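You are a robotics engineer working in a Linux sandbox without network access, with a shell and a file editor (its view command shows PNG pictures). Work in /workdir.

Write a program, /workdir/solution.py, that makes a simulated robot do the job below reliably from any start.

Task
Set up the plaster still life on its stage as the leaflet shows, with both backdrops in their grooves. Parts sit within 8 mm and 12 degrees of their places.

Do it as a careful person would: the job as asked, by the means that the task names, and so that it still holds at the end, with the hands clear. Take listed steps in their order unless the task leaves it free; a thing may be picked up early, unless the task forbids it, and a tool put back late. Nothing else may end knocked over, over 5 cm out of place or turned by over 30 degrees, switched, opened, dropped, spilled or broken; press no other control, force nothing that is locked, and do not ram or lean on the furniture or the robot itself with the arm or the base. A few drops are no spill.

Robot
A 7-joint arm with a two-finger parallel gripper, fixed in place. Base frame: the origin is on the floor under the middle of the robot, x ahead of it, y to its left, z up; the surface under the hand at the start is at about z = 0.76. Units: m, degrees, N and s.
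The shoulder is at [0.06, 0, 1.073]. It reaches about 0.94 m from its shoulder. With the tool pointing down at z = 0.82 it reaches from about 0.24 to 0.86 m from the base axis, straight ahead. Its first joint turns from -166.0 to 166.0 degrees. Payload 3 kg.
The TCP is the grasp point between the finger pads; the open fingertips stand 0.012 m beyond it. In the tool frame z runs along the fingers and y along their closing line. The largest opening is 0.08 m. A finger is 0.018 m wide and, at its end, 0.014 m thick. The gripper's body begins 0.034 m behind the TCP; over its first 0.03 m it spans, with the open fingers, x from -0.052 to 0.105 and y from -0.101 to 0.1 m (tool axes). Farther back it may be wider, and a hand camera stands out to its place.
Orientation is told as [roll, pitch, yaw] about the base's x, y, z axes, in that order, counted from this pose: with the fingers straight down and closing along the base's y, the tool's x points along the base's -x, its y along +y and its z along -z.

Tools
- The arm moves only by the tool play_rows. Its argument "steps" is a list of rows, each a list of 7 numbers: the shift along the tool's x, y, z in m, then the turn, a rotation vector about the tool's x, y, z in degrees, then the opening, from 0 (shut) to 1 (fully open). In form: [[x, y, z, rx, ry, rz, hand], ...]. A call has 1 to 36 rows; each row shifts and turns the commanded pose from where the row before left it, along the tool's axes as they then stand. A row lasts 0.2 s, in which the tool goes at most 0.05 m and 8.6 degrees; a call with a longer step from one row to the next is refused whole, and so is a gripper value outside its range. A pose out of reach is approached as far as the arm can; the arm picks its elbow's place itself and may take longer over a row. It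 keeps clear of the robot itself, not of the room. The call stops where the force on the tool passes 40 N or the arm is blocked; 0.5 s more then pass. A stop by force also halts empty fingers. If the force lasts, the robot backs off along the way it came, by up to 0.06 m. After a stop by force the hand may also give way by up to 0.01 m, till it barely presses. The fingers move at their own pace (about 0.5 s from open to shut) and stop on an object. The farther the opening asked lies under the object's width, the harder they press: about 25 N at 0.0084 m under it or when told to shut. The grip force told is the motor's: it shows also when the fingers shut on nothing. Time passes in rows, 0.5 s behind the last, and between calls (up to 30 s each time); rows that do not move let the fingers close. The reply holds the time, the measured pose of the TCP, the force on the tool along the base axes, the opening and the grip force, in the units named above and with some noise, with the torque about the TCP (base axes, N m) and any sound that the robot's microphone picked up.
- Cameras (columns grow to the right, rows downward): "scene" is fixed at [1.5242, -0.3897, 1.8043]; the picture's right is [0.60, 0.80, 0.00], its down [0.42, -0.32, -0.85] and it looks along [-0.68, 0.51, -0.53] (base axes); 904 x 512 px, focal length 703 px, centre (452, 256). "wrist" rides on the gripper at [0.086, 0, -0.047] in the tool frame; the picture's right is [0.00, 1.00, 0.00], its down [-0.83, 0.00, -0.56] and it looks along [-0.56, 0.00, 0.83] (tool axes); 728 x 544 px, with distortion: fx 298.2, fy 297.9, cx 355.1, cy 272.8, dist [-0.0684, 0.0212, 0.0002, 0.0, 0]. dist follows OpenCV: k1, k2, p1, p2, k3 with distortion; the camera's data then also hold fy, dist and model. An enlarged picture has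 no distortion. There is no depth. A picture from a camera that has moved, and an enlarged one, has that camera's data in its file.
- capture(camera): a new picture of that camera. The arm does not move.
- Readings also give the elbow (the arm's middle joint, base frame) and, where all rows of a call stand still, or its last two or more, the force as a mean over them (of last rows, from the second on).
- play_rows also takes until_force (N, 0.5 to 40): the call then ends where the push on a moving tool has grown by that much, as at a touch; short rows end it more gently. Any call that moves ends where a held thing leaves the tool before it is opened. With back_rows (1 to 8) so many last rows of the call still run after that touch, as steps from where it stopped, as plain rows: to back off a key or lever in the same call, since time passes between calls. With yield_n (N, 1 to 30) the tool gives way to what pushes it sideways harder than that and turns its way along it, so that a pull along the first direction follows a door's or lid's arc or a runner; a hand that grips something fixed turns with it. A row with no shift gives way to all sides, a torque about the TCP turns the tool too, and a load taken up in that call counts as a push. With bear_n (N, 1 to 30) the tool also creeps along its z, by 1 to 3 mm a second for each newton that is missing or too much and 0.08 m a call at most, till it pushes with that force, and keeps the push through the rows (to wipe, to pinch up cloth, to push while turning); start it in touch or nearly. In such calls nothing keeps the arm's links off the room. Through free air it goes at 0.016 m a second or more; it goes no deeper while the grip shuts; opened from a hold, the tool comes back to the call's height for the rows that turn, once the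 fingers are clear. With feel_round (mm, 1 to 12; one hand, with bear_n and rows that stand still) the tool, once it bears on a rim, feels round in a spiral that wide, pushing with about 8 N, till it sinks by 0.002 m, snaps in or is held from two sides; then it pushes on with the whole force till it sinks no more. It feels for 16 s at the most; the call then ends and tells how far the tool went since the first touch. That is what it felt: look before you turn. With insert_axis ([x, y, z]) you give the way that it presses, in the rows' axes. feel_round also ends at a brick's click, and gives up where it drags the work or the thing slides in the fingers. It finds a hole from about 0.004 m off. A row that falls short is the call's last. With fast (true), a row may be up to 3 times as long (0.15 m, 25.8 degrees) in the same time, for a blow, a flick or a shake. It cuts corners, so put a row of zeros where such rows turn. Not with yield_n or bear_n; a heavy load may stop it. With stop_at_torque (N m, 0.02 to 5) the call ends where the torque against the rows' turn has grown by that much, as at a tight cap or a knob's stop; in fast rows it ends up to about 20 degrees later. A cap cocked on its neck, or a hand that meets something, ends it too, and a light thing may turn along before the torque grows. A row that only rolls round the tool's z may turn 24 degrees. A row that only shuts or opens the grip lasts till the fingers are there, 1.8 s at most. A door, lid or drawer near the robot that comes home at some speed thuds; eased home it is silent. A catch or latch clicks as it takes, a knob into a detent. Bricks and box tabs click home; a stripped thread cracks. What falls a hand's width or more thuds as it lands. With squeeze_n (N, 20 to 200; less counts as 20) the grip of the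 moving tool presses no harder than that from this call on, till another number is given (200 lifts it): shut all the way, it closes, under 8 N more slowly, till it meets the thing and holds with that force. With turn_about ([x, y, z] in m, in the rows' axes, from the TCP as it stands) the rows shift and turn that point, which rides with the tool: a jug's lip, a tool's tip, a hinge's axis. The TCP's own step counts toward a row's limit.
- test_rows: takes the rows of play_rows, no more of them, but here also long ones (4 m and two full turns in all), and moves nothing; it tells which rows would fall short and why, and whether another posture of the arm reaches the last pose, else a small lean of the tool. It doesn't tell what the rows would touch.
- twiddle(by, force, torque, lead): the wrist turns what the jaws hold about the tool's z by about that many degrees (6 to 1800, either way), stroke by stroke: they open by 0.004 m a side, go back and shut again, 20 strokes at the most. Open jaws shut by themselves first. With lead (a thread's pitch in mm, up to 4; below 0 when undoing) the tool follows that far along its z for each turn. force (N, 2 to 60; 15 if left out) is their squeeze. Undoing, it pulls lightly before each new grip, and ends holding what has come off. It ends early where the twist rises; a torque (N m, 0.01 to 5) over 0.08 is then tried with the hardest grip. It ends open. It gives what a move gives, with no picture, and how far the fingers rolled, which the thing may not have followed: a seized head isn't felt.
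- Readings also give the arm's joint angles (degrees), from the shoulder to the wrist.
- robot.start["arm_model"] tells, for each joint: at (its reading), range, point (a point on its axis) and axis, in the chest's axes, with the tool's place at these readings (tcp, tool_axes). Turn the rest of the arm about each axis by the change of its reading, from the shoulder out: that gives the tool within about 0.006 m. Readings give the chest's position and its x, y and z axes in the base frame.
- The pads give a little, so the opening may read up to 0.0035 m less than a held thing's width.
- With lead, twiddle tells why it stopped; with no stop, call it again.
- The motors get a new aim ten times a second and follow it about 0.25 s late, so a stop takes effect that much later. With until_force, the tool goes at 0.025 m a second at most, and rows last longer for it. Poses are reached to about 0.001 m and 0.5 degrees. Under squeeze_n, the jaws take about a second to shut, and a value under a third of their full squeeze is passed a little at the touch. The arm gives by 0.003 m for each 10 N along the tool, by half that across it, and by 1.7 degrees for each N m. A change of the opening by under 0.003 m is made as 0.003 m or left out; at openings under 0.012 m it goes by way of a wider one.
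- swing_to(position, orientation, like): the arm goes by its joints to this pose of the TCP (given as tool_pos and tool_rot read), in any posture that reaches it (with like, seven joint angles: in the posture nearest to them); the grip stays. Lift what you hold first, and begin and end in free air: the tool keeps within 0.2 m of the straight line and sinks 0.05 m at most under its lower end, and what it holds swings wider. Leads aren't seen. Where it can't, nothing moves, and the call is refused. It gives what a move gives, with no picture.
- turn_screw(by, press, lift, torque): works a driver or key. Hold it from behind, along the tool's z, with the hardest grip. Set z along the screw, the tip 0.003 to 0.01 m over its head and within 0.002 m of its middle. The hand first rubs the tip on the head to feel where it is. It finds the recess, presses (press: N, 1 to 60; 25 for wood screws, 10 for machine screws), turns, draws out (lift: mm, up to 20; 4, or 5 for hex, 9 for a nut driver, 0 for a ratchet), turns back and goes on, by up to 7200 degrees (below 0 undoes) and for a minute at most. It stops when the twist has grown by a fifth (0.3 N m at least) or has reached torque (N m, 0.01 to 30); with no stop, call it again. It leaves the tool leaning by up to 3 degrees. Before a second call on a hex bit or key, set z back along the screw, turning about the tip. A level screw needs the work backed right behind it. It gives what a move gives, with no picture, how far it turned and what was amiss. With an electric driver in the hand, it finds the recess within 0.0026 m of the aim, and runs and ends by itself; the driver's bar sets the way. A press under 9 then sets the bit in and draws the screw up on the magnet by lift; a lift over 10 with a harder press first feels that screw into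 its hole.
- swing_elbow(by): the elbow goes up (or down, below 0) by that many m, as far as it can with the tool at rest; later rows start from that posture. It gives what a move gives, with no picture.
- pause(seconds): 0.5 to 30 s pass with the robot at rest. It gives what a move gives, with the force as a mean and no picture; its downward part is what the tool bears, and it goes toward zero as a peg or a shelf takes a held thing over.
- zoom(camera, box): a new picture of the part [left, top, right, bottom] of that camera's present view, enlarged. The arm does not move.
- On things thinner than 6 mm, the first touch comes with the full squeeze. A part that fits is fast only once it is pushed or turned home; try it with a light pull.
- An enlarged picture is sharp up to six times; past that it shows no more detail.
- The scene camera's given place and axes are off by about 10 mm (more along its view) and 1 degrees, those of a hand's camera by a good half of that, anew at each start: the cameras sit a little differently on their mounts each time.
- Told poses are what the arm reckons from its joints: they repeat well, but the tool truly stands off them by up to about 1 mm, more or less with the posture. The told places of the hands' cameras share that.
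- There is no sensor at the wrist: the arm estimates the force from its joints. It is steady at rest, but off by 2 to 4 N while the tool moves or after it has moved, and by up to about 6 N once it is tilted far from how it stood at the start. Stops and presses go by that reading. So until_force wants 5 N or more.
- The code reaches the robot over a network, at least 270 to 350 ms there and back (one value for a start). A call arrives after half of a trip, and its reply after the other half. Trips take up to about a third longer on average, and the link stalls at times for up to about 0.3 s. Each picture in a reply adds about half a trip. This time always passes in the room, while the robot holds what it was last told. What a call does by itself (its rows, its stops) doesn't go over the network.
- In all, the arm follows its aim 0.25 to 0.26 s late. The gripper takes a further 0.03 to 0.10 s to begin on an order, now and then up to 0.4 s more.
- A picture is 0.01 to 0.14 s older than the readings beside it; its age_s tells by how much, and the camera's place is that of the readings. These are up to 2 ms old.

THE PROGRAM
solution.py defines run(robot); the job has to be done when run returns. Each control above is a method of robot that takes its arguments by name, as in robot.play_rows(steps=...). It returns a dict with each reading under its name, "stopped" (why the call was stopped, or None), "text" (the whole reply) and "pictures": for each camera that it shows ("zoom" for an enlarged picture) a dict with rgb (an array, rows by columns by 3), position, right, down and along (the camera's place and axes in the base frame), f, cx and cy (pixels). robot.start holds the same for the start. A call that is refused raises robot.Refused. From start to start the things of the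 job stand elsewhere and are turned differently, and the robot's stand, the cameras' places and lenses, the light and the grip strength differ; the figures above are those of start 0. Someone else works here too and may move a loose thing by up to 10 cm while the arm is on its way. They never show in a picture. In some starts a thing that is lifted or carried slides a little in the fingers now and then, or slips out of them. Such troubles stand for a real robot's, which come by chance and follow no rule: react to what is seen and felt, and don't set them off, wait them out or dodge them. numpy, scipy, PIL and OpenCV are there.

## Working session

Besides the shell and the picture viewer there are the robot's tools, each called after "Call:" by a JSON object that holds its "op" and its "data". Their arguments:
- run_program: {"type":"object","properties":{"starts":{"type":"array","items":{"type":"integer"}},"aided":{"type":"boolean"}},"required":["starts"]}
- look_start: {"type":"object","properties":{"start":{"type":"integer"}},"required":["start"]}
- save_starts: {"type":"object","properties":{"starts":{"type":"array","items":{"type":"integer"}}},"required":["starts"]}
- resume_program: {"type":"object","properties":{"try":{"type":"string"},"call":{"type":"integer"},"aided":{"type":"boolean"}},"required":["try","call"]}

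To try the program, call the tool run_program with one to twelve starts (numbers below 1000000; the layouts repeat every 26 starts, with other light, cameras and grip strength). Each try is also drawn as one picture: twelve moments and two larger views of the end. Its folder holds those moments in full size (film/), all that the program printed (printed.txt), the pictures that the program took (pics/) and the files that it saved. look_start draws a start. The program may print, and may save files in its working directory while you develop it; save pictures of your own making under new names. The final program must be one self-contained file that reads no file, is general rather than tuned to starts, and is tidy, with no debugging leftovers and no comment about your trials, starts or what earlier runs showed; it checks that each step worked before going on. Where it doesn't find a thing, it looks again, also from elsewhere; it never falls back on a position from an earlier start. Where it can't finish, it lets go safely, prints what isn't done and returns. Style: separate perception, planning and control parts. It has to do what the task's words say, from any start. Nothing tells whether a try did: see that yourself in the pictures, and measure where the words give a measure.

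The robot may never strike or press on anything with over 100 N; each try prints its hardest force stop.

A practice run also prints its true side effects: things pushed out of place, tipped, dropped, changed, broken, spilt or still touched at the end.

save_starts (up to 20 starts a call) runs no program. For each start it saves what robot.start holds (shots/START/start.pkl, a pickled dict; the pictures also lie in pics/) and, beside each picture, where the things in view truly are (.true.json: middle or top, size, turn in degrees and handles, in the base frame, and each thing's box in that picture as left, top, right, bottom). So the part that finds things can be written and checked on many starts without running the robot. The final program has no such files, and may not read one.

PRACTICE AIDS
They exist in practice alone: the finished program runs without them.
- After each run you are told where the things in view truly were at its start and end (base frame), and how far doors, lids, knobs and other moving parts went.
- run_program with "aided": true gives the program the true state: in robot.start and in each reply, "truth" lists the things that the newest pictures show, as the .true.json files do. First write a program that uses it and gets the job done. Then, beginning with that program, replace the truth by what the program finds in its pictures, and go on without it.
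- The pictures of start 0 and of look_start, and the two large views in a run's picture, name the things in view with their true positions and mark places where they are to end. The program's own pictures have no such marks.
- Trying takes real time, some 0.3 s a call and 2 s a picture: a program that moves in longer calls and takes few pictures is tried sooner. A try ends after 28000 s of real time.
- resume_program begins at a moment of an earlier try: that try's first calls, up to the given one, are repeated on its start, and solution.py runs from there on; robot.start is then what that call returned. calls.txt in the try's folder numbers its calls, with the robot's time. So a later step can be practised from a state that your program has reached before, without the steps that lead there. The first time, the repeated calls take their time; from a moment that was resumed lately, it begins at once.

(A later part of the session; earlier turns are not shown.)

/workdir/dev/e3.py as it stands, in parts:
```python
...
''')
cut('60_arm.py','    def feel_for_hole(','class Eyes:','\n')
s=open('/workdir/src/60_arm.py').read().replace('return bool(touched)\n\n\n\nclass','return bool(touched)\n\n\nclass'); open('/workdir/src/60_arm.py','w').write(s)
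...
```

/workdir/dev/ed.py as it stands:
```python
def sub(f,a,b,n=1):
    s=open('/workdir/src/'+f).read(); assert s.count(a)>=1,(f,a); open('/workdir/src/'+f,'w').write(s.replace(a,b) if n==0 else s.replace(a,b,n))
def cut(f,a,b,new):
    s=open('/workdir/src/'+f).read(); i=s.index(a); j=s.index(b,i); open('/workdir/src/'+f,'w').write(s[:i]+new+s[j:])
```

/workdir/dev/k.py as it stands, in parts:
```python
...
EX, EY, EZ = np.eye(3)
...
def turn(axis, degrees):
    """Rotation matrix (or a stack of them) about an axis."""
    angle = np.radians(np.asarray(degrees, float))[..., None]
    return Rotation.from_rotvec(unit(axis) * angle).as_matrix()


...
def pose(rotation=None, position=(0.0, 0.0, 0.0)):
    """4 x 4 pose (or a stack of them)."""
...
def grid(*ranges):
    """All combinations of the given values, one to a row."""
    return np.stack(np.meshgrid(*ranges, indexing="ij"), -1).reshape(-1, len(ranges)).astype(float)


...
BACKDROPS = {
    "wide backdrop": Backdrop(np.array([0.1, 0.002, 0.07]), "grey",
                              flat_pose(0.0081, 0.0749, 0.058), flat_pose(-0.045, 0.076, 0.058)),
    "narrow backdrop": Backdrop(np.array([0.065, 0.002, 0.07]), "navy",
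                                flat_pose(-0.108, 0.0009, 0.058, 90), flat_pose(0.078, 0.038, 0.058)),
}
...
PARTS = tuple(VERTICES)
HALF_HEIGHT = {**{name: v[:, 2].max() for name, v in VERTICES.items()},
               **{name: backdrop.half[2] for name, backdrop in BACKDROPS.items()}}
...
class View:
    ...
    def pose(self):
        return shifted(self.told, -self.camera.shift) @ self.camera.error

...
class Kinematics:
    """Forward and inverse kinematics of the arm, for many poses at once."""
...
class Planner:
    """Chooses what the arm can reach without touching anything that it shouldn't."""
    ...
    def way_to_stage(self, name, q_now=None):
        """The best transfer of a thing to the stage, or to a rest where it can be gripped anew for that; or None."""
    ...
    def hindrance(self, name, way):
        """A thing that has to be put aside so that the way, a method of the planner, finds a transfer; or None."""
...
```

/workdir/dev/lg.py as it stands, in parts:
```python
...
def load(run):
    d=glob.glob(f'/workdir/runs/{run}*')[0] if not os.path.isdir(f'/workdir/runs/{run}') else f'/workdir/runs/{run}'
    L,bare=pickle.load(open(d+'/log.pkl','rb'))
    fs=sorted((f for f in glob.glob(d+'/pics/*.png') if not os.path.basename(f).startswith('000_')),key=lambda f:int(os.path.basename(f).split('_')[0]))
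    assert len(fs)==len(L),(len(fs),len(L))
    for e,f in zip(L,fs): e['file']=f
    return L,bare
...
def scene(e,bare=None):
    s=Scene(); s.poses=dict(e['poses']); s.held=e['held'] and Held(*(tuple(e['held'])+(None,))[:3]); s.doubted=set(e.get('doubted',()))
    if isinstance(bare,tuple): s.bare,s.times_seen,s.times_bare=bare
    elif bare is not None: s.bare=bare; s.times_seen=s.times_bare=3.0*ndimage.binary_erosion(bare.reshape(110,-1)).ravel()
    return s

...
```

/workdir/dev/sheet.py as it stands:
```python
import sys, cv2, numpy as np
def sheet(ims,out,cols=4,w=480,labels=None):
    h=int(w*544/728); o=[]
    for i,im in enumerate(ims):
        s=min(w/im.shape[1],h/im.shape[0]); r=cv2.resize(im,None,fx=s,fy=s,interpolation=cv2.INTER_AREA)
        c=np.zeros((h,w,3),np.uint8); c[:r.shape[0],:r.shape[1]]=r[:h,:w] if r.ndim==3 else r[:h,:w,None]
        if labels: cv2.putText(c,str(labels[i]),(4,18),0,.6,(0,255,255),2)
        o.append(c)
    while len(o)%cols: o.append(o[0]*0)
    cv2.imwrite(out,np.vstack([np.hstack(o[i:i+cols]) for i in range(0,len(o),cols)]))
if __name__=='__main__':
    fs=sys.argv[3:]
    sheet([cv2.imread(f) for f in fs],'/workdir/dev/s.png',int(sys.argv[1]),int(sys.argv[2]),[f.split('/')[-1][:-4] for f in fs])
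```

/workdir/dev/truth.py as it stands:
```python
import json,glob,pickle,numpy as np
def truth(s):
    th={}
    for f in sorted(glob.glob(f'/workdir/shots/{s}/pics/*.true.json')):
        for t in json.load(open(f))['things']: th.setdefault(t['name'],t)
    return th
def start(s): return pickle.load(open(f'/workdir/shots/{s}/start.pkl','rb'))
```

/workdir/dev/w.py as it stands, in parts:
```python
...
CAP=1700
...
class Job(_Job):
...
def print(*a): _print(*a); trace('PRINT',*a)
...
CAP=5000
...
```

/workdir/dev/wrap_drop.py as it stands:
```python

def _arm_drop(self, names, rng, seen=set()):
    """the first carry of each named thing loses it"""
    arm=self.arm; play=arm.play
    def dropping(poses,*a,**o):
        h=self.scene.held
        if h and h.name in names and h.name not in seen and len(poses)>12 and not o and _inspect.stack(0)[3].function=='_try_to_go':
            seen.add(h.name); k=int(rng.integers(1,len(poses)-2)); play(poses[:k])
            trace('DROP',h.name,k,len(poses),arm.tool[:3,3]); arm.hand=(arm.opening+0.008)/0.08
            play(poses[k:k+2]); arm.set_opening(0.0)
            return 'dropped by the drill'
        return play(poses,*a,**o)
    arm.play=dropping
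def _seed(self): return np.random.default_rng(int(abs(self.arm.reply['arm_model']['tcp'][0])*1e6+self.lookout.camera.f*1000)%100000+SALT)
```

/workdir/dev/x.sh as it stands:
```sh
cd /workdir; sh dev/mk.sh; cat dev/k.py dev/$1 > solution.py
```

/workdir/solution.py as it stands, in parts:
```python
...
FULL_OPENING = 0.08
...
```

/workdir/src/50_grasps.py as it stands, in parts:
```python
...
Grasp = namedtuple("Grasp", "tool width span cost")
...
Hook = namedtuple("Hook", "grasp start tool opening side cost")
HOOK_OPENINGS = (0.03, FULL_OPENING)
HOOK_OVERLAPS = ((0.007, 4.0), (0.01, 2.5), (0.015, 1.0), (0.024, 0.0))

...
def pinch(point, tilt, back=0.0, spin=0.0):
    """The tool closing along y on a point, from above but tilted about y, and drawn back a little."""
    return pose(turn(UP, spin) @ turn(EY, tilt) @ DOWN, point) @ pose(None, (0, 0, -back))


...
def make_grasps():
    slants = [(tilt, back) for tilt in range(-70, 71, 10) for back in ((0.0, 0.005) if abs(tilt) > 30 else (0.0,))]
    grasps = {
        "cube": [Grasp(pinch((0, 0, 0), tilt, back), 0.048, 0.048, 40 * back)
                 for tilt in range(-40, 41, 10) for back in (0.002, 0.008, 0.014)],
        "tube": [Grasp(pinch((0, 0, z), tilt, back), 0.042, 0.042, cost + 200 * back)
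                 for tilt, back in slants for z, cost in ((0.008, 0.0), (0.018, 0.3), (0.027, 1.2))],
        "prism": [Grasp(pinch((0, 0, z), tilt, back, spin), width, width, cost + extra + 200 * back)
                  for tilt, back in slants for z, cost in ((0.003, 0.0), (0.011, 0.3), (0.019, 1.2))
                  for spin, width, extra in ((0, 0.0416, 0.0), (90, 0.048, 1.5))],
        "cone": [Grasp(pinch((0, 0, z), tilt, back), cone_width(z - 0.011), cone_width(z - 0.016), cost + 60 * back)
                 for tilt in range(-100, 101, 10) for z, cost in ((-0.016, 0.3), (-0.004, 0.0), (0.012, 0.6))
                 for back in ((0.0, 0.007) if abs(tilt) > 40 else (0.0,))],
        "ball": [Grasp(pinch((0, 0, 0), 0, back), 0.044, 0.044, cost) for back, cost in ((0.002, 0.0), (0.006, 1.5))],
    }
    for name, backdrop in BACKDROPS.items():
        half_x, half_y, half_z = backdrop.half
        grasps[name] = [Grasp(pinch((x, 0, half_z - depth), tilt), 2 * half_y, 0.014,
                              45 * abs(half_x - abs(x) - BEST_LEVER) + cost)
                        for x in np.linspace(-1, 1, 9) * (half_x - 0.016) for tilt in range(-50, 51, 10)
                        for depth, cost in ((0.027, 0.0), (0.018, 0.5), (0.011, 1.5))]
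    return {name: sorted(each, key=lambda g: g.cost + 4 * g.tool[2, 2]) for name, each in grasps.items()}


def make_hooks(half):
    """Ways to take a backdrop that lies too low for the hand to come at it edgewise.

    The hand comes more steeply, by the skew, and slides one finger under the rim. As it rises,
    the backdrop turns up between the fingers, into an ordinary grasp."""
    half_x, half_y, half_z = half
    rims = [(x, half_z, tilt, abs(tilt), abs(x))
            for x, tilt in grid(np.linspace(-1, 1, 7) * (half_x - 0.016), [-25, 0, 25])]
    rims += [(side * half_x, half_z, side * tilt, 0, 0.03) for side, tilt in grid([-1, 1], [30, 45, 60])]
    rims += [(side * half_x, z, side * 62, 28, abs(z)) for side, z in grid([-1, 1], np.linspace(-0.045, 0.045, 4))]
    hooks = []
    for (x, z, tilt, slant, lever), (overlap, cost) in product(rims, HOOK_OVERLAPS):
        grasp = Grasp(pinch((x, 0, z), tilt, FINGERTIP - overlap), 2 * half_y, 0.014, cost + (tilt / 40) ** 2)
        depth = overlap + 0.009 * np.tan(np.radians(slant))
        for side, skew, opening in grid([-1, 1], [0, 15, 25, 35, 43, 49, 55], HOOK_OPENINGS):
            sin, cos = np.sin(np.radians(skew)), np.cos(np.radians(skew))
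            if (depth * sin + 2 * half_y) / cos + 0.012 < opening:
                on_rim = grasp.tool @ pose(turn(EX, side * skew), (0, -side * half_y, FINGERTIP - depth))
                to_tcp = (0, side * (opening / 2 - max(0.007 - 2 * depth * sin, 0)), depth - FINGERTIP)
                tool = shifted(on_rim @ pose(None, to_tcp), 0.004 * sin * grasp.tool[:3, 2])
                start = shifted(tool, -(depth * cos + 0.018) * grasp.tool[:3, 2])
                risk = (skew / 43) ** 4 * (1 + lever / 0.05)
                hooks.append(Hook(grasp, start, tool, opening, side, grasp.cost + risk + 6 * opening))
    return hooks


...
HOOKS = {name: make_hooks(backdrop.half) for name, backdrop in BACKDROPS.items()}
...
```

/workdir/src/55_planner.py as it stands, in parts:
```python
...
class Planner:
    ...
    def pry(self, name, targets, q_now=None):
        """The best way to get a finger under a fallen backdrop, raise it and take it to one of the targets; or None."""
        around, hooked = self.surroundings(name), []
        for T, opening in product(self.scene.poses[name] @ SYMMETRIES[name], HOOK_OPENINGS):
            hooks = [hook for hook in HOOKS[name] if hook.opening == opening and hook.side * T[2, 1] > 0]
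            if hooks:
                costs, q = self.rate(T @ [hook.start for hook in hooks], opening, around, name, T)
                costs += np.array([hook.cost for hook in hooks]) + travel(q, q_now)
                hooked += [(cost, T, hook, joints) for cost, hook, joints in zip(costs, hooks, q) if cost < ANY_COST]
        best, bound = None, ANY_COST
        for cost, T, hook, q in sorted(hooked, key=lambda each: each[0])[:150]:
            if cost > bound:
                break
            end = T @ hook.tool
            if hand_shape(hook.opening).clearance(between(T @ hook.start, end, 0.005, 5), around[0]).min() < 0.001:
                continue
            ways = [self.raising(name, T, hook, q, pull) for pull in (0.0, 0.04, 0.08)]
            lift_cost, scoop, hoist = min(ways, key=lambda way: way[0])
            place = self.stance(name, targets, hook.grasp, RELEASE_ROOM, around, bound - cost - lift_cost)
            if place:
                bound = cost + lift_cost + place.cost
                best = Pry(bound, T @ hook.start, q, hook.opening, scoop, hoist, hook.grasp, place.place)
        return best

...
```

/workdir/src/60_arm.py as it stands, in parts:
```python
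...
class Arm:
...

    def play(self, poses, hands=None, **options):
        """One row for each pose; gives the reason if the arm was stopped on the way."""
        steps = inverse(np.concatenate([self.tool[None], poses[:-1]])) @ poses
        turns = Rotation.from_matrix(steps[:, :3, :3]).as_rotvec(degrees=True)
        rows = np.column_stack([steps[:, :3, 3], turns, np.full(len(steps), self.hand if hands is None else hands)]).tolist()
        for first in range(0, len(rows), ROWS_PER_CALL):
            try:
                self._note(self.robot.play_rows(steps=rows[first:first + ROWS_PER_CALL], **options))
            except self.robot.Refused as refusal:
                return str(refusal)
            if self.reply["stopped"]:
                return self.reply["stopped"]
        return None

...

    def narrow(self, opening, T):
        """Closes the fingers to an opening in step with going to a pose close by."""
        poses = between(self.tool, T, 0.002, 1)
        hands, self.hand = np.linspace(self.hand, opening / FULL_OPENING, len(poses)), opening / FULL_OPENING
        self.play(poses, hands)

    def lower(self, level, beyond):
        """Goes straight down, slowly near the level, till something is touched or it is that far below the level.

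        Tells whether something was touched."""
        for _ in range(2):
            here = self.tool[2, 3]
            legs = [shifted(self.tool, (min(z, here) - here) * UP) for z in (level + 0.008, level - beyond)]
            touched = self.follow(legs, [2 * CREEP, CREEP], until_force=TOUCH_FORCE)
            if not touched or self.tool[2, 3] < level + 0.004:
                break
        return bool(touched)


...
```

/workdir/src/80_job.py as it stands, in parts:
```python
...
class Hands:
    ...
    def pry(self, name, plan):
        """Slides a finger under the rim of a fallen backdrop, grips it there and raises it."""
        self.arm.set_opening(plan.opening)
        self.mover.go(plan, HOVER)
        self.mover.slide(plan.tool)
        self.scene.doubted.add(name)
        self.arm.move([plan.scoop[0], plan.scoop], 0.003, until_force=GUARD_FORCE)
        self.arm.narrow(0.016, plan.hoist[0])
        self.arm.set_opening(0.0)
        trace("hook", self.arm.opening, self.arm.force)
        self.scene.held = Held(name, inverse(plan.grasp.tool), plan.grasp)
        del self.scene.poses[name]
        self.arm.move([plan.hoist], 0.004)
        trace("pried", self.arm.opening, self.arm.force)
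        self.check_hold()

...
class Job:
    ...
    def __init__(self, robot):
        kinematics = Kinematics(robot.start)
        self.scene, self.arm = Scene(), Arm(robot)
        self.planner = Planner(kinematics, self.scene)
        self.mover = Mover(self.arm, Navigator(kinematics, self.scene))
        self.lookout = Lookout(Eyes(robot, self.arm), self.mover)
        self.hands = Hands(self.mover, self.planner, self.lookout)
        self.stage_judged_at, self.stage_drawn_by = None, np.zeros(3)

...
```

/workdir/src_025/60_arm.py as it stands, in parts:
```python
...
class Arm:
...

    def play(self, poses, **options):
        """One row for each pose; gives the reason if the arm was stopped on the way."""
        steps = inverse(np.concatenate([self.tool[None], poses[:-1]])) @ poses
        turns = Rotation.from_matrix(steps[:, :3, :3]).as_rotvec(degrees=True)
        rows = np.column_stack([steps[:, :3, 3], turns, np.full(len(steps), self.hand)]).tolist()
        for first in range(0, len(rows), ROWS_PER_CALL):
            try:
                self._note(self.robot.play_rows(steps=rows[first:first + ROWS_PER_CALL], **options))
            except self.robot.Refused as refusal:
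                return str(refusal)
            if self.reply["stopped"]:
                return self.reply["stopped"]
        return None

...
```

Call:
{"op": "resume_program", "data": {"try": "034_start69", "call": 92, "aided": true}}

```text
start 69: the program ran to its end; ended at 305 s after 24 calls; force stops 0; side effects: none; picture: runs/035_start69/film.png
truly, at the start (base frame, m): still-life stage middle [0.481, 0.588, 0.769], turned 31.0 degrees; wide backdrop middle [0.086, 0.664, 0.834], turned -3.0 degrees; narrow backdrop middle [0.207, 0.62, 0.834], turned -3.0 degrees; plaster cube middle [0.085, 0.535, 0.8], turned -3.0 degrees; plaster tube middle [-0.012, 0.536, 0.81], turned -116.0 degrees; plaster cone middle [0.077, 0.623, 0.816], turned -172.0 degrees; plaster ball middle [0.245, 0.532, 0.795], turned -3.0 degrees; plaster prism middle [0.171, 0.513, 0.802], turned 171.0 degrees; cast board middle [0.128, 0.585, 0.768], turned -3.0 degrees; still-life leaflet middle [0.218, 0.84, 0.893], turned 0.0 degrees
truly, at the end (base frame, m): still-life stage middle [0.481, 0.588, 0.769], turned 31.0 degrees; wide backdrop middle [0.381, 0.637, 0.78], turned 16.0 degrees; narrow backdrop middle [0.207, 0.62, 0.834], turned -3.0 degrees; plaster cone middle [0.077, 0.623, 0.816], turned -172.0 degrees; plaster ball middle [0.245, 0.532, 0.795], turned -3.0 degrees; cast board middle [0.128, 0.585, 0.768], turned -3.0 degrees; still-life leaflet middle [0.218, 0.84, 0.893], turned 0.0 degrees; eraser case lid middle [0.47, 0.947, 0.787], turned to -0.0 degrees (shut 0.0, open 120.0); eraser case middle [0.47, 0.95, 0.773], turned 0.0 degrees
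truly, parts that move: sharpener crank turns from 0 (shut) to 360 (open) degrees: 0 at the start, 0 to 0 on the way, 0 at the end; eraser case lid turns from 0 (shut) to 120 (open) degrees: -0 at the start, -0 to -0 on the way, -0 at the end; plain ear cup turns from 0 (shut) to 95 (open) degrees: 0 at the start, 0 to 0 on the way, 0 at the end
start 79.9 [0.6 2.8 1.5] [ 0.007 -0.022  0.001] ([0.383, 0.632, 0.78], 19.0, 89)
hook 79.9 [1.3 2.8 1.7] [-0. -0.  0.] ([0.382, 0.635, 0.78], 17.0, 89)
scoop 79.9 [0.9 2.7 0.7] [-0.001  0.001  0.02 ] ([0.381, 0.637, 0.78], 16.0, 89)
scoop 79.9 [0.  2.4 0.4] [-0.002  0.005  0.039] ([0.381, 0.637, 0.78], 16.0, 89)
narrow 59.1 [-0.6  4.9  1.5] [ 0.    -0.003  0.035] ([0.381, 0.637, 0.78], 16.0, 89)
narrow 38.3 [0.5 3.9 1.3] [ 0.004 -0.01   0.032] ([0.381, 0.637, 0.78], 16.0, 89)
narrow 16.2 [1.7 4.8 0.8] [ 0.007 -0.02   0.028] ([0.381, 0.637, 0.78], 16.0, 89)
shut 0.0 [1.7 4.6 0.6] [ 0.006 -0.019  0.028] ([0.381, 0.637, 0.78], 16.0, 89)
```

```bash
cd /workdir/dev; ls ../runs/035_start69/pics | tail -18; python - <<'EOF'
import glob,cv2
from sheet import sheet
fs=sorted(glob.glob('/workdir/runs/035_start69/pics/*zoom*.png'))[-8:]
sheet([cv2.imread(f) for f in fs],'/workdir/dev/s.png',4,450,[f[-14:] for f in fs])
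EOF
```

```text
133_scene.json
133_scene.png
135_zoom.json
135_zoom.png
136_scene.json
136_scene.png
138_zoom.json
138_zoom.png
139_scene.json
139_scene.png
141_zoom.json
141_zoom.png
142_scene.json
142_scene.png
144_zoom.json
144_zoom.png
145_scene.json
145_scene.png
```

View /workdir/dev/s.png

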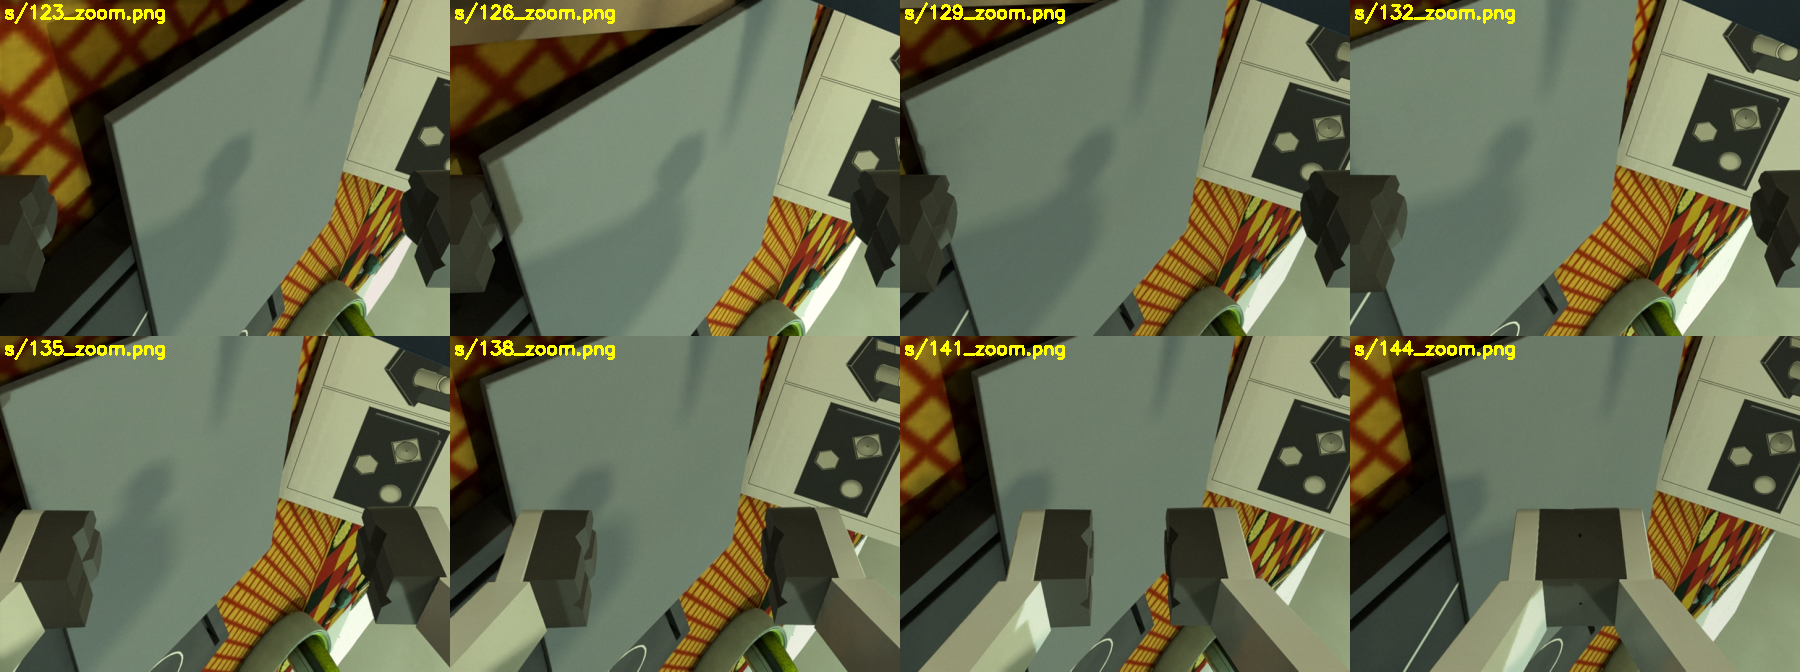

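```bash
cd /workdir; ls -d src_* dev/src_* 2>/dev/null; ls runs/030_start52 2>/dev/null | head; d=$(ls -d src_025 dev/src_025 2>/dev/null); sed -n '/^def make_hooks/,/^def make_symm/p' $d/50_grasps.py; sed -n '/    def pry/,/    def is_lying/p' $d/55_planner.py;  sed -n '/    def pry/,/    def holds/p' $d/80_job.py; cat dev/t_pry2.py dev/f5.py dev/f6.py dev/dr.sh
```

```text
src_013b
src_014
src_016
src_020
src_023
src_025
calls.txt
film
film.png
joints.txt
log.pkl
pics
printed.txt
solution.py
trace.txt
def make_hooks(half):
    """Ways to take a backdrop that lies too low for the hand to come at it edgewise.

    The hand comes more steeply, by the skew, and slides one finger under the rim. Once the fingers
    press and the hand rises, the backdrop turns up between them, into an ordinary grasp."""
    half_x, half_y, half_z = half
    rims = [(x, half_z, tilt, abs(tilt)) for x, tilt in grid(np.linspace(-1, 1, 7) * (half_x - 0.016), [-25, 0, 25])]
    rims += [(side * half_x, half_z, side * tilt, 0) for side, tilt in grid([-1, 1], [30, 45, 60])]
    rims += [(side * half_x, z, side * 62, 28) for side, z in grid([-1, 1], np.linspace(-0.045, 0.045, 4))]
    hooks = []
    for (x, z, tilt, slant), (overlap, cost) in product(rims, ((0.007, 4.0), (0.01, 2.5), (0.015, 1.0), (0.024, 0.0))):
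        grasp = Grasp(pinch((x, 0, z), tilt, FINGERTIP - overlap), 2 * half_y, 0.014, cost + (tilt / 40) ** 2)
        depth = overlap + 0.009 * np.tan(np.radians(slant))
        for side, skew in grid([-1, 1], [0, 15, 25, 35, 45, 55, 62]):
            sin, cos = np.sin(np.radians(skew)), np.cos(np.radians(skew))
            opening = (depth * sin + 2 * half_y) / cos + 0.014
            on_rim = grasp.tool @ pose(turn(EX, side * skew), (0, -side * half_y, FINGERTIP - depth))
            to_tcp = (0, side * (opening / 2 - max(0.007 - depth * sin, 0)), depth - FINGERTIP)
            tool = on_rim @ pose(None, to_tcp)
            start = shifted(tool, -(depth * cos + 0.014) * grasp.tool[:3, 2])
            hooks.append(Hook(grasp, start, tool, round(opening / 0.004) * 0.004, side, grasp.cost + (skew / 35) ** 2))
    return hooks


def make_symmetries():
    def pry(self, name, targets, q_now=None):
        """The best way to get a finger under a fallen backdrop, raise it and take it to one of the targets; or None."""
        around, hooked = self.surroundings(name), []
        for T, opening in product(self.scene.poses[name] @ SYMMETRIES[name], {hook.opening for hook in HOOKS[name]}):
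            hooks = [hook for hook in HOOKS[name] if hook.opening == opening and hook.side * T[2, 1] > 0]
            if hooks:
                costs, q = self.rate(T @ [hook.start for hook in hooks], opening, around, name, T)
                costs += np.array([hook.cost for hook in hooks]) + travel(q, q_now)
                hooked += [(cost, T, hook, joints) for cost, hook, joints in zip(costs, hooks, q) if cost < ANY_COST]
        best, bound = None, ANY_COST
        for cost, T, hook, q in sorted(hooked, key=lambda each: each[0])[:150]:
            if cost > bound:
                break
            end = T @ hook.tool
            if hand_shape(hook.opening).clearance(between(T @ hook.start, end, 0.005, 5), around[0]).min() < 0.001:
                continue
            lift_cost, lift = min((self.raising(name, T, hook, q, pull) for pull in (0.0, 0.04, 0.08)), key=lambda way: way[0])
            place = self.stance(name, targets, hook.grasp, RELEASE_ROOM, around, bound - cost - lift_cost)
            if place:
                bound = cost + lift_cost + place.cost
                best = Pry(bound, T @ hook.start, q, hook.opening, end, lift, hook.grasp, place.place)
        return best

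    def raising(self, name, T, hook, q, pull):
        """The cost, and the tool's way, of raising a hooked backdrop on its far side, which is drawn in by the pull."""
        share = np.linspace(0, 1, 7)[1:, None]
        tool, corners = T @ hook.tool, CORNERS * BACKDROPS[name].half
        held = pose(Rotation.from_rotvec(share * rotation_vector(hook.tool[:3, :3] @ hook.grasp.tool[:3, :3].T)).as_matrix())
        plates = T @ pose(None, hook.grasp.tool[:3, 3]) @ held @ pose(None, -hook.grasp.tool[:3, 3])
        plates = shifted(plates, share * (tool - T @ hook.grasp.tool)[:3, 3])
        moves = apply(plates, corners) - apply(T, corners)
        ways = -moves[:, np.argmin(apply(plates[-1], corners)[:, 2])] - pull * share * unit(tool[:3, 2] * [1, 1, 0])
        ways[:, 2] = -moves[..., 2].min(1) + 0.01 * share[:, 0]
        ways = np.vstack([ways, ways[-1] + 0.03 * UP])
        lift, plates = shifted(tool, ways), shifted(plates[[*range(len(share)), -1]], ways)
        world = self.scene.world([name])
        if (hand_shape(hook.grasp.span).clearance(lift, world).min() < LEAST_GAP
                or self.kinematics.solve(lift, q)[1].min() < LEAST_SPARE):
            return np.inf, lift
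        gaps = SHAPES[name].clearance(plates, self.scene.world((name, *BASES, *PARTS)))
        return 20 * pull + 400 * max(-0.001 - gaps.min(), 0), lift

    def is_lying(self, name):
from lg import *
from truth import start
import sys,re
for d in sorted(glob.glob('/workdir/runs/027*')+glob.glob('/workdir/runs/030*')):
    tr=open(d+'/trace.txt').read(); run=os.path.basename(d)
    ms=list(re.finditer(r'(\d+) +\d+s plan (\w+) backdrop .* Pry',tr))
    if not ms: continue
    L,b=load(run); J={int(l.split()[0]):json.loads(l[l.index('['):l.index(']')+1]) for l in open(d+'/joints.txt')}
    K=Kinematics(start(int(run.split('start')[1])%26))
    for m in ms:
        call=int(m[1]); n=m[2]+' backdrop'; h=re.search(r'(\d+) +\d+s hook (\S+)',tr[m.end():]); ok=re.search(r'pried (\S+)',tr[m.end():])
        if not h: continue
        T=scene([y for y in L if y['call']<=call][-1],b).poses[n]; S=K.forward(unmirrored(np.array(J[int(h[1])],float))[None])[0][0]
        sk=angle_between(S[:3,1],T[:3,1]); print(run,call,'slope %.0f'%min(angle_between(T[:3,1],UP),angle_between(T[:3,1],-UP)),'skew %.0f'%min(sk,180-sk),'pad slope %.0f'%np.degrees(np.arccos(abs(S[2,1]))),'hook',h[2],'pried',ok[1])
from fallen import *
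import sys
done={}
for run,call,n,T,vs,s,sc,c in cases(*sys.argv[1:]):
    if run in done: continue
    s.put(n,T); done[run]=(n,s)
pickle.dump(done,open('fallen.pkl','wb')); print(list(done))
from k import *
from truth import start
import sys
done=pickle.load(open('fallen.pkl','rb'))
for run,(n,s) in done.items():
    if len(sys.argv)>1 and run.replace('start','') not in sys.argv[1:]: continue
    T=s.poses[n]; K=Kinematics(start(int(run.split('start')[1])%26)); P=Planner(K,s)
    t=time.time(); p=P.way_to_stage(n); t1=time.time()-t
    sl=min(angle_between(T[:3,1],UP),angle_between(T[:3,1],-UP))
    if p is None: print(run,n[:4],'slope %.0f'%sl,'NONE; hindrance',P.hindrance(n,Planner.way_to_stage),'t %.1f %.1f'%(t1,time.time()-t)); continue
    if isinstance(p,Pry): print(run,n[:4],'slope %.0f'%sl,'pry cost %.1f'%p.cost,'grasp',(p.grasp.tool[:3,3]*1000).round(),'tilt %.0f'%tilt_of(p.grasp.tool),'tool tilt %.0f'%tilt_of(p.tool),'skew %.0f'%(90-angle_between(p.scoop[0][:3,2],T[:3,1]*np.sign(p.scoop[0][:3,2]@T[:3,1]))),'open',p.opening,'pad %.0f'%np.degrees(np.arccos(abs(p.tool[2,1]))),'stage' if s.is_over('stage',p.target) else 'board','t %.1f'%t1)
    else: print(run,n[:4],'slope %.0f'%sl,'direct %.1f'%p.cost,'t %.1f'%t1)
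cd /workdir; for d in runs/$1_start*; do echo "== ${d#*start}: $(grep -A300 "DROP" $d/trace.txt | grep "DROP\|plan\|pried\|PRINT\|hindr\|CAP\|STOP\|Error" | grep -v "by the drill" | sed 's/ backdrop//g; s/^ *\([0-9]*\) *[0-9]*s/\1/; s/\[[^]]*\]//g; s/PRINT //; s/Setback: //; s/  */ /g' | cut -c1-70 | head -${2:-16} | tr '\n' '|')"; done
```

```bash
cd /workdir; f=runs/030_start52/solution.py; sed -n '/^# The tool.s poses in a backdrop/,/^# Held this/p' $f;  sed -n '/^def make_hooks/,/^def make_symm/p' $f; sed -n '/    def pry(self, name, targets/,/    def is_lying/p' $f;  sed -n '/    def pry(self, name, plan/,/    def holds/p' $f; grep -n "^Pry" $f; sh dev/dr.sh 034 20; cd dev; python t_pry2.py
```

```text
# The tool's poses in a backdrop's frame before and after a finger slides under it; `side` is up along its y.
Hook = namedtuple("Hook", "grasp start tool opening side cost")

# Held this far from its end, a backdrop does not turn in the fingers when that end touches down.
def make_hooks(half):
    """Ways to take a backdrop that lies too low for the hand to come at it edgewise.

    The hand comes more steeply, by the skew, and slides one finger under the rim. As it rises,
    the backdrop turns up between the fingers, into an ordinary grasp."""
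    half_x, half_y, half_z = half
    rims = [(x, half_z, tilt, abs(tilt)) for x, tilt in grid(np.linspace(-1, 1, 7) * (half_x - 0.016), [-25, 0, 25])]
    rims += [(side * half_x, half_z, side * tilt, 0) for side, tilt in grid([-1, 1], [30, 45, 60])]
    rims += [(side * half_x, z, side * 62, 28) for side, z in grid([-1, 1], np.linspace(-0.045, 0.045, 4))]
    hooks = []
    for (x, z, tilt, slant), (overlap, cost) in product(rims, ((0.007, 4.0), (0.01, 2.5), (0.015, 1.0), (0.024, 0.0))):
        grasp = Grasp(pinch((x, 0, z), tilt, FINGERTIP - overlap), 2 * half_y, 0.014, cost + (tilt / 40) ** 2)
        depth = overlap + 0.009 * np.tan(np.radians(slant))
        for side, skew in grid([-1, 1], [0, 15, 25, 35, 45, 55, 62]):
            sin, cos = np.sin(np.radians(skew)), np.cos(np.radians(skew))
            opening = (depth * sin + 2 * half_y) / cos + 0.014
            on_rim = grasp.tool @ pose(turn(EX, side * skew), (0, -side * half_y, FINGERTIP - depth))
            to_tcp = (0, side * (opening / 2 - max(0.007 - depth * sin, 0)), depth - FINGERTIP)
            tool = shifted(on_rim @ pose(None, to_tcp), 0.004 * sin * grasp.tool[:3, 2])
            start = shifted(tool, -(depth * cos + 0.018) * grasp.tool[:3, 2])
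            hooks.append(Hook(grasp, start, tool, round(opening / 0.004) * 0.004, side, grasp.cost + (skew / 35) ** 2))
    return hooks


def make_symmetries():
    def pry(self, name, targets, q_now=None):
        """The best way to get a finger under a fallen backdrop, raise it and take it to one of the targets; or None."""
        around, hooked = self.surroundings(name), []
        for T, opening in product(self.scene.poses[name] @ SYMMETRIES[name], {hook.opening for hook in HOOKS[name]}):
            hooks = [hook for hook in HOOKS[name] if hook.opening == opening and hook.side * T[2, 1] > 0]
            if hooks:
                costs, q = self.rate(T @ [hook.start for hook in hooks], opening, around, name, T)
                costs += np.array([hook.cost for hook in hooks]) + travel(q, q_now)
                hooked += [(cost, T, hook, joints) for cost, hook, joints in zip(costs, hooks, q) if cost < ANY_COST]
        best, bound = None, ANY_COST
        for cost, T, hook, q in sorted(hooked, key=lambda each: each[0])[:150]:
            if cost > bound:
                break
            end = T @ hook.tool
            if hand_shape(hook.opening).clearance(between(T @ hook.start, end, 0.005, 5), around[0]).min() < 0.001:
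                continue
            ways = [self.raising(name, T, hook, q, pull) for pull in (0.0, 0.04, 0.08)]
            lift_cost, scoop, hoist = min(ways, key=lambda way: way[0])
            place = self.stance(name, targets, hook.grasp, RELEASE_ROOM, around, bound - cost - lift_cost)
            if place:
                bound = cost + lift_cost + place.cost
                best = Pry(bound, T @ hook.start, q, hook.opening, scoop, hoist, hook.grasp, place.place)
        return best

    def raising(self, name, T, hook, q, pull):
        """The cost, and the tool's ways with open and with shut fingers, of raising a hooked backdrop.

        It turns up about its far side, which is drawn in by the pull once it is gripped."""
        tool, grip, corners = T @ hook.tool, hook.grasp.tool, CORNERS * BACKDROPS[name].half
        skew = rotation_vector(hook.tool[:3, :3] @ grip[:3, :3].T)
        share = np.linspace(0, 1, 7)[:, None]
        shut = (1 - share) * np.degrees(np.linalg.norm(skew)) < GRIPPING_SKEW
        shut[0] = False
        plates = T @ pose(Rotation.from_rotvec(share * skew).as_matrix(), grip[:3, 3]) @ pose(None, -grip[:3, 3])
        plates = shifted(plates, shut * (tool - T @ grip)[:3, 3])
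        moves = apply(plates, corners) - apply(T, corners)
        ways = -moves[:, np.argmin(apply(plates[-1], corners)[:, 2])]
        ways -= pull * np.cumsum(shut, 0) / shut.sum() * unit(tool[:3, 2] * [1, 1, 0])
        ways[:, 2] = -moves[..., 2].min(1) + 0.01 * share[:, 0]
        lift = shifted(tool, np.vstack([ways, ways[-1] + 0.03 * UP]))
        scoop, hoist = np.split(lift, [np.sum(~shut)])
        world = self.scene.world([name])
        if (hand_shape(hook.opening).clearance(scoop, world).min() < 0.001
                or hand_shape(hook.grasp.span).clearance(hoist, world).min() < LEAST_GAP
                or self.kinematics.solve(lift, q)[1].min() < LEAST_SPARE):
            return np.inf, scoop, hoist
        gaps = SHAPES[name].clearance(shifted(plates, ways)[1:], self.scene.world((name, *BASES, *PARTS)))
        return 20 * pull + 400 * max(-0.001 - gaps.min(), 0), scoop, hoist

    def is_lying(self, name):
    def pry(self, name, plan):
        """Slides a finger under the rim of a fallen backdrop, grips it there and raises it."""
        self.arm.set_opening(plan.opening)
        self.mover.go(plan, HOVER)
        self.mover.slide(plan.tool)
        self.scene.doubted.add(name)
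        self.arm.move([plan.scoop[0], plan.scoop], 0.003, until_force=GUARD_FORCE)
        self.arm.set_opening(0.0)
        trace("hook", self.arm.opening, self.arm.force)
        self.scene.held = Held(name, inverse(plan.grasp.tool), plan.grasp)
        del self.scene.poses[name]
        self.arm.move([plan.hoist], 0.004)
        trace("pried", self.arm.opening, self.arm.force)
        self.check_hold()

    def holds(self):
1325:Pry = namedtuple("Pry", "cost tool joints opening scoop hoist grasp target")
== 1: 59 DROP wide 6 35 |74 plan wide False 16.7 62 Pry 41.1 0|81 pried 0 |81 the wide slipped out of the fingers.|94 hindrance wide narrow|98 plan narrow True 24.3 30 Transfer 30 0|130 hindrance wide None|130 there is no way to move the wide.|140 hindrance wide None|140 there is no way to move the wide.|140 Not done: wide.|
== 14: 37 DROP wide 11 34 |52 plan wide True 0.353 0 Transfer 14.3 0|80 The still life is set up.|
== 53: 69 DROP wide 30 36 |200 CAP|
== 59: 37 DROP wide 20 28 |52 plan wide True 16.1 60 Pry 32.3 0|60 pried 0 |60 the wide slipped out of the fingers.|73 plan wide True 19.9 60 Pry 31.6 0|81 pried 0 |81 the wide slipped out of the fingers.|94 plan wide False 19.8 62 Pry 36.1 0|102 pried 0 |102 the wide slipped out of the fingers.|104 Not done: wide, narrow.|
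== 63: 68 DROP narrow 21 34 |83 hindrance narrow wide|87 plan wide False 0.225 0 Transfer 0 0|121 plan wide True 0.225 0 Transfer 0 0|155 hindrance narrow None|155 there is no way to move the narrow.|165 hindrance narrow wide|169 plan wide False 0.225 0 Transfer 0 0|204 plan wide True 0.225 0 Transfer 0 0|234 hindrance narrow wide|238 plan wide False 0.225 0 Transfer 0 0|254 CAP|
== 64: 37 DROP wide 7 32 |52 plan wide True 20 62 Pry 30.7 0|59 pried 0 |59 the wide slipped out of the fingers.|72 plan wide True 18.5 62 Pry 35.1 0|79 pried 0 |79 the wide slipped out of the fingers.|92 plan wide False 10.8 62 Pry 35.3 0|99 pried 0.0039 |137 plan wide True 0.232 0 Transfer 3.44 0|165 The still life is set up.|
== 65: 69 DROP narrow 21 31 |162 Gave up: the narrow was not found.|162 Not done: narrow.|
== 66: 76 DROP narrow 6 32 |91 plan narrow False 6.77 30 Pry 53.6 0|98 pried 0.0035 |128 plan narrow True 0.108 0 Transfer 0 0|156 The still life is set up.|
== 67: 70 DROP narrow 19 28 |85 hindrance narrow wide|89 plan wide False 0.225 0 Transfer 0 0|121 plan wide True 0.225 0 Transfer 0 0|153 hindrance narrow wide|157 plan wide False 0.225 0 Transfer 0 0|191 plan wide True 0.225 0 Transfer 0 0|223 hindrance narrow wide|227 plan wide False 0.225 0 Transfer 0 0|259 plan wide True 0.225 0 Transfer 0 0|264 CAP|
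== 68: 41 DROP wide 11 37 |56 plan wide True 0.354 0 Transfer 14.3 0|84 The still life is set up.|
== 69: 37 DROP wide 21 27 |52 plan wide True 19.4 0 Pry 35.8 0|59 pried 0 |59 the wide slipped out of the fingers.|72 plan wide True 16.2 0 Pry 41 0|78 pried 0 |78 the wide slipped out of the fingers.|91 plan wide True 12.8 0 Pry 45 0|97 pried 0 |97 the wide slipped out of the fingers.|99 Not done: wide, narrow.|
== 72: 35 DROP wide 23 30 |50 hindrance wide None|50 there is no way to move the wide.|60 plan wide True 18.7 60 Pry 27 0|68 pried 0 |68 the wide slipped out of the fingers.|81 plan wide True 17.1 0 Pry 40.4 0|87 pried 0 |87 the wide slipped out of the fingers.|89 Not done: wide, narrow.|
027_start19 209 slope 25 skew 81 pad slope 71 hook 0 pried 0
027_start52 101 slope 27 skew 33 pad slope 49 hook 0.0137 pried 0.0036
027_start53 125 slope 0 skew 62 pad slope 61 hook 0 pried 0
027_start53 145 slope 0 skew 62 pad slope 62 hook 0 pried 0
027_start53 165 slope 0 skew 63 pad slope 63 hook 0 pried 0
027_start59 52 slope 30 skew 62 pad slope 80 hook 0 pried 0
027_start59 73 slope 15 skew 52 pad slope 60 hook 0.0224 pried 0.0036
030_start1 72 slope 10 skew 61 pad slope 57 hook 0 pried 0
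030_start14 57 slope 10 skew 54 pad slope 59 hook 0.0103 pried 0.0038
030_start19 108 slope 90 skew 1 pad slope 90 hook 0.0036 pried 0.0036
030_start52 99 slope 26 skew 44 pad slope 58 hook 0.0115 pried 0.0036
030_start53 74 slope 0 skew 62 pad slope 62 hook 0 pried 0
030_start53 94 slope 0 skew 63 pad slope 63 hook 0 pried 0
030_start53 114 slope 1 skew 63 pad slope 63 hook 0 pried 0
030_start56 56 slope 13 skew 33 pad slope 41 hook 0.0114 pried 0.0038
030_start59 52 slope 32 skew 62 pad slope 81 hook 0 pried 0
030_start59 73 slope 31 skew 56 pad slope 74 hook 0 pried 0
030_start59 94 slope 30 skew 62 pad slope 78 hook 0 pried 0
030_start60 50 slope 46 skew 43 pad slope 86 hook 0.0124 pried 0.0038
030_start64 52 slope 23 skew 61 pad slope 74 hook 0.0039 pried 0.0039
```

```bash
cd /workdir/dev; cp -r ../src ../src_034; cat > e.py <<'EOF'
from ed import *
old=open('/workdir/runs/030_start52/solution.py').read()
def part(a,b): i=old.index(a); return old[i:old.index(b,i)]
cut('50_grasps.py','def make_hooks','def make_symm',part('def make_hooks','def make_symm'))
sub('50_grasps.py','HOOK_OPENINGS = (0.03, FULL_OPENING)\n','')
sub('50_grasps.py','product(rims, ((0.007, 4.0), (0.01, 2.5), (0.015, 1.0), (0.024, 0.0)))','product(rims, HOOK_OVERLAPS)')
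sub('50_grasps.py','[0, 15, 25, 35, 45, 55, 62]','[0, 15, 25, 35, 43, 49, 55, 62]')
sub('50_grasps.py','''            hooks.append(Hook(grasp, start, tool, round(opening / 0.004) * 0.004, side, grasp.cost + (skew / 35) ** 2))''',
'''            hooks.append(Hook(grasp, start, tool, round(opening / 0.004) * 0.004, side, grasp.cost + (skew / 38) ** 4))''')
sub('55_planner.py','SYMMETRIES[name], HOOK_OPENINGS)','SYMMETRIES[name], {hook.opening for hook in HOOKS[name]})')
sub('80_job.py','        self.arm.narrow(0.016, plan.hoist[0])\n','')
cut('60_arm.py','    def narrow(','    def lower(','')
sub('60_arm.py','poses, hands=None, **options','poses, **options')
sub('60_arm.py','self.hand if hands is None else hands','self.hand')
EOF
python e.py; sh mk.sh; grep -n GRIPPING_SKEW ../runs/030_start52/solution.py | head -1; python f5.py 027 030 034 2>&1 | tail -1 | cut -c1-600;  python f6.py
```

```text
1313:GRIPPING_SKEW = 27.0
['027_start1', '027_start18', '027_start19', '027_start5', '027_start52', '027_start53', '027_start54', '027_start55', '027_start56', '027_start59', '027_start61', '027_start63', '030_start1', '030_start14', '030_start19', '030_start52', '030_start53', '030_start54', '030_start55', '030_start56', '030_start59', '030_start60', '030_start62', '030_start64', '034_start1', '034_start14', '034_start53', '034_start59', '034_start63', '034_start64', '034_start65', '034_start66', '034_start67', '034_start68', '034_start69', '034_start72']
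027_start1 wide slope 11 pry cost 18.2 grasp [102.   0. -14.] tilt 62 tool tilt 34 skew 62 open 0.052000000000000005 pad 57 board t 5.5
027_start18 wide slope 0 NONE; hindrance None t 0.3 0.6
027_start19 narr slope 25 NONE; hindrance wide backdrop t 2.0 4.2
027_start5 narr slope 11 NONE; hindrance None t 1.7 3.2
027_start52 narr slope 27 pry cost 3.0 grasp [-44.   0.  59.] tilt 25 tool tilt 48 skew 35 open 0.04 pad 52 stage t 2.8
027_start53 wide slope 0 pry cost 15.2 grasp [-84.   0.  75.] tilt 0 tool tilt 28 skew 62 open 0.036000000000000004 pad 62 stage t 1.0
027_start54 wide slope 77 direct 2.5 t 3.1
027_start55 wide slope 33 NONE; hindrance None t 2.7 5.4
027_start56 wide slope 52 direct 3.0 t 0.8
027_start59 wide slope 30 pry cost 19.3 grasp [102.   0.  71.] tilt 60 tool tilt 28 skew 62 open 0.04 pad 79 stage t 3.1
027_start61 narr slope 1 NONE; hindrance None t 1.7 6.4
027_start63 narr slope 90 direct 0.1 t 0.2
030_start1 wide slope 10 pry cost 18.3 grasp [102.   0. -14.] tilt 62 tool tilt 34 skew 62 open 0.052000000000000005 pad 58 board t 8.3
030_start14 wide slope 9 pry cost 9.9 grasp [97.  0. 68.] tilt 60 tool tilt 37 skew 49 open 0.036000000000000004 pad 54 stage t 2.9
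030_start19 narr slope 90 pry cost 5.3 grasp [54.  0. 39.] tilt 62 tool tilt 28 skew 0 open 0.016 pad 90 stage t 3.5
030_start52 narr slope 26 pry cost 3.2 grasp [-59.   0.  60.] tilt 30 tool tilt 46 skew 35 open 0.036000000000000004 pad 52 stage t 3.0
030_start53 wide slope 0 pry cost 15.2 grasp [-84.   0.  75.] tilt 0 tool tilt 28 skew 62 open 0.036000000000000004 pad 62 stage t 1.1
030_start54 wide slope 77 direct 2.6 t 3.8
030_start55 wide slope 54 direct 2.0 t 0.5
030_start56 wide slope 12 pry cost 3.6 grasp [94.  0. 60.] tilt 30 tool tilt 50 skew 35 open 0.036000000000000004 pad 42 stage t 3.4
030_start59 wide slope 32 pry cost 13.9 grasp [97.  0. 68.] tilt 60 tool tilt 29 skew 62 open 0.052000000000000005 pad 81 stage t 2.8
030_start60 wide slope 46 pry cost 3.1 grasp [94.  0. 60.] tilt 30 tool tilt 22 skew 43 open 0.04 pad 85 stage t 2.5
030_start62 wide slope 90 direct 1.4 t 1.6
030_start64 wide slope 24 pry cost 12.2 grasp [102.   0.  16.] tilt 62 tool tilt 40 skew 43 open 0.032 pad 57 board t 6.7
034_start1 wide slope 10 pry cost 18.4 grasp [102.   0. -14.] tilt 62 tool tilt 34 skew 62 open 0.052000000000000005 pad 58 board t 7.8
034_start14 wide slope 76 direct 0.3 t 0.2
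034_start53 wide slope 0 NONE; hindrance None t 0.5 0.5
034_start59 wide slope 31 pry cost 15.7 grasp [97.  0. 68.] tilt 60 tool tilt 29 skew 62 open 0.052000000000000005 pad 80 stage t 2.8
034_start63 narr slope 11 pry cost 19.5 grasp [-67.   0.  71.] tilt 60 tool tilt 26 skew 62 open 0.04 pad 67 board t 2.9
034_start64 wide slope 24 pry cost 11.4 grasp [97.  0. 14.] tilt 62 tool tilt 40 skew 43 open 0.036000000000000004 pad 57 board t 8.3
034_start65 narr slope 4 NONE; hindrance None t 0.3 1.9
034_start66 narr slope 30 pry cost 3.7 grasp [-59.   0.  60.] tilt 30 tool tilt 54 skew 25 open 0.028 pad 47 board t 10.4
034_start67 narr slope 10 NONE; hindrance wide backdrop t 1.7 2.8
034_start68 wide slope 76 direct 0.3 t 0.1
034_start69 wide slope 0 pry cost 15.2 grasp [-84.   0.  75.] tilt 0 tool tilt 28 skew 62 open 0.036000000000000004 pad 62 stage t 0.7
034_start72 wide slope 8 pry cost 18.1 grasp [104.   0.  74.] tilt 45 tool tilt 21 skew 62 open 0.036000000000000004 pad 69 stage t 1.4
```

```bash
cd /workdir/dev; cat > e.py <<'EOF'
from ed import *
sub('50_grasps.py','''    for name, backdrop in BACKDROPS.items():
        half_x, half_y, half_z = backdrop.half
        grasps[name]''','''    for name, width, end_tilts in (("tube", 0.042, [0]), ("prism", 0.0416, [-20, 0, 20])):
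        length = 2 * HALF_HEIGHT[name]
        grasps[name] += [Grasp(pinch((0, 0, share * length), tilt, back), width, width, 2.5 + share + 150 * back)
                         for share, tilt, back in grid([0.0, 0.35], [-110, -90, -70, 70, 90, 110], [0.002, 0.009])]
        grasps[name] += [Grasp(pose(turn(EX, 90)) @ pinch((0, 0, 0), tilt, 0.014), length, length - 0.002, 4.0)
                         for tilt in end_tilts]
    for name, backdrop in BACKDROPS.items():
        half_x, half_y, half_z = backdrop.half
        grasps[name]''')
EOF
python e.py; sh mk.sh; cat > p1.py <<'EOF'
from lg import *
from truth import start
import sys
L,b=load('023_start33'); e=[x for x in L if 'tube' in x['poses'] and 'tube' not in x['doubted']][-1]; s=scene(e,b); P=Planner(Kinematics(start(33%26)),s)
print(s.poses['tube'].round(3)); t=time.time(); p=P.way_to_stage('tube'); print(p and (p.cost,p.grasp,p.target),time.time()-t); print(p is None and P.hindrance('tube',Planner.way_to_stage),time.time()-t)
EOF
python p1.py; python tr.py 023_33 0 3000 'follow|spot|seat' | tail -12; python show.py 023_33:999 1 900 o
```

```text
[[ 0.007  0.368 -0.93   0.354]
 [-0.003  0.93   0.368  0.711]
 [ 1.    -0.     0.008  0.781]
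 [ 0.     0.     0.     1.   ]]
None 1.7248592376708984
narrow backdrop 6.881280899047852
268: STEP tube
272: hindrance tube None | PRINT Setback: there is no way to move the tube.
278: STEP tube
282: hindrance tube None | PRINT Setback: there is no way to move the tube.
288: STEP tube
292: hindrance tube None | PRINT Setback: there is no way to move the tube.
298: STEP tube
302: hindrance tube None | PRINT Setback: there is no way to move the tube.
308: STEP tube
312: hindrance tube None | PRINT Setback: there is no way to move the tube.
318: STEP tube
322: hindrance tube None | PRINT Setback: there is no way to move the tube. | PRINT Not done: tube, cone, ball, prism. | real 1.4e+03 cpu 206
```

View /workdir/dev/s.png

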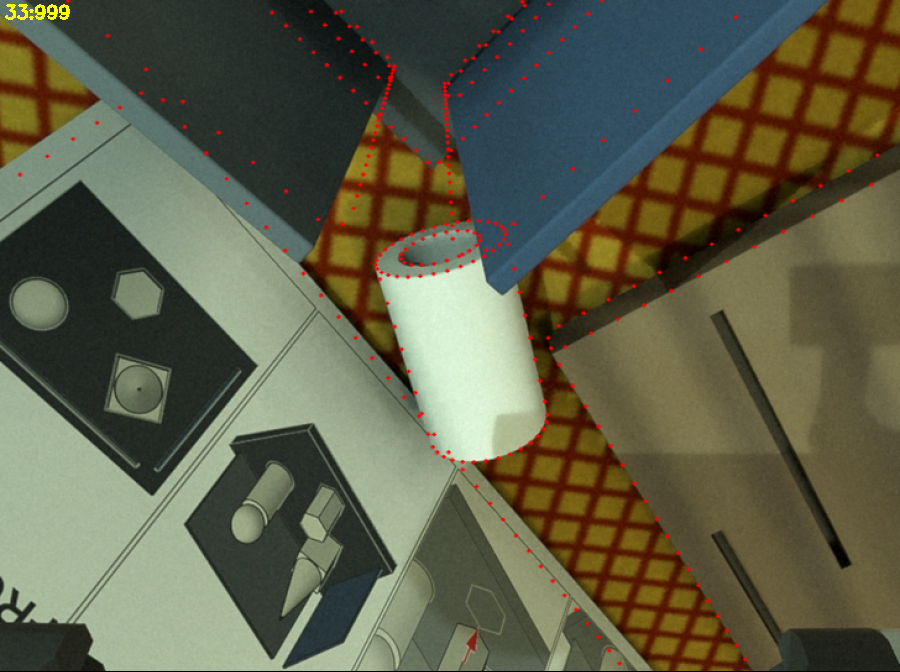

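```bash
cd /workdir/dev; cat > w6.py <<'EOF'
SALT=2; CAP=1500
_jrun=Job.run
def _drill(self):
    rng=_seed(self); _arm_drop(self,[str(n) for n in rng.permutation(PARTS)[:4]],rng); _jrun(self)
Job.run=_drill
MOST_REPEATS=4
EOF
sed -i "s/return 'dropped by the drill'/return h.name+' dropped by the drill'/" wrap_drop.py; cat wrap.py wrap_drop.py w6.py > w.py; sh x.sh w.py
```

```text
(no output)
```

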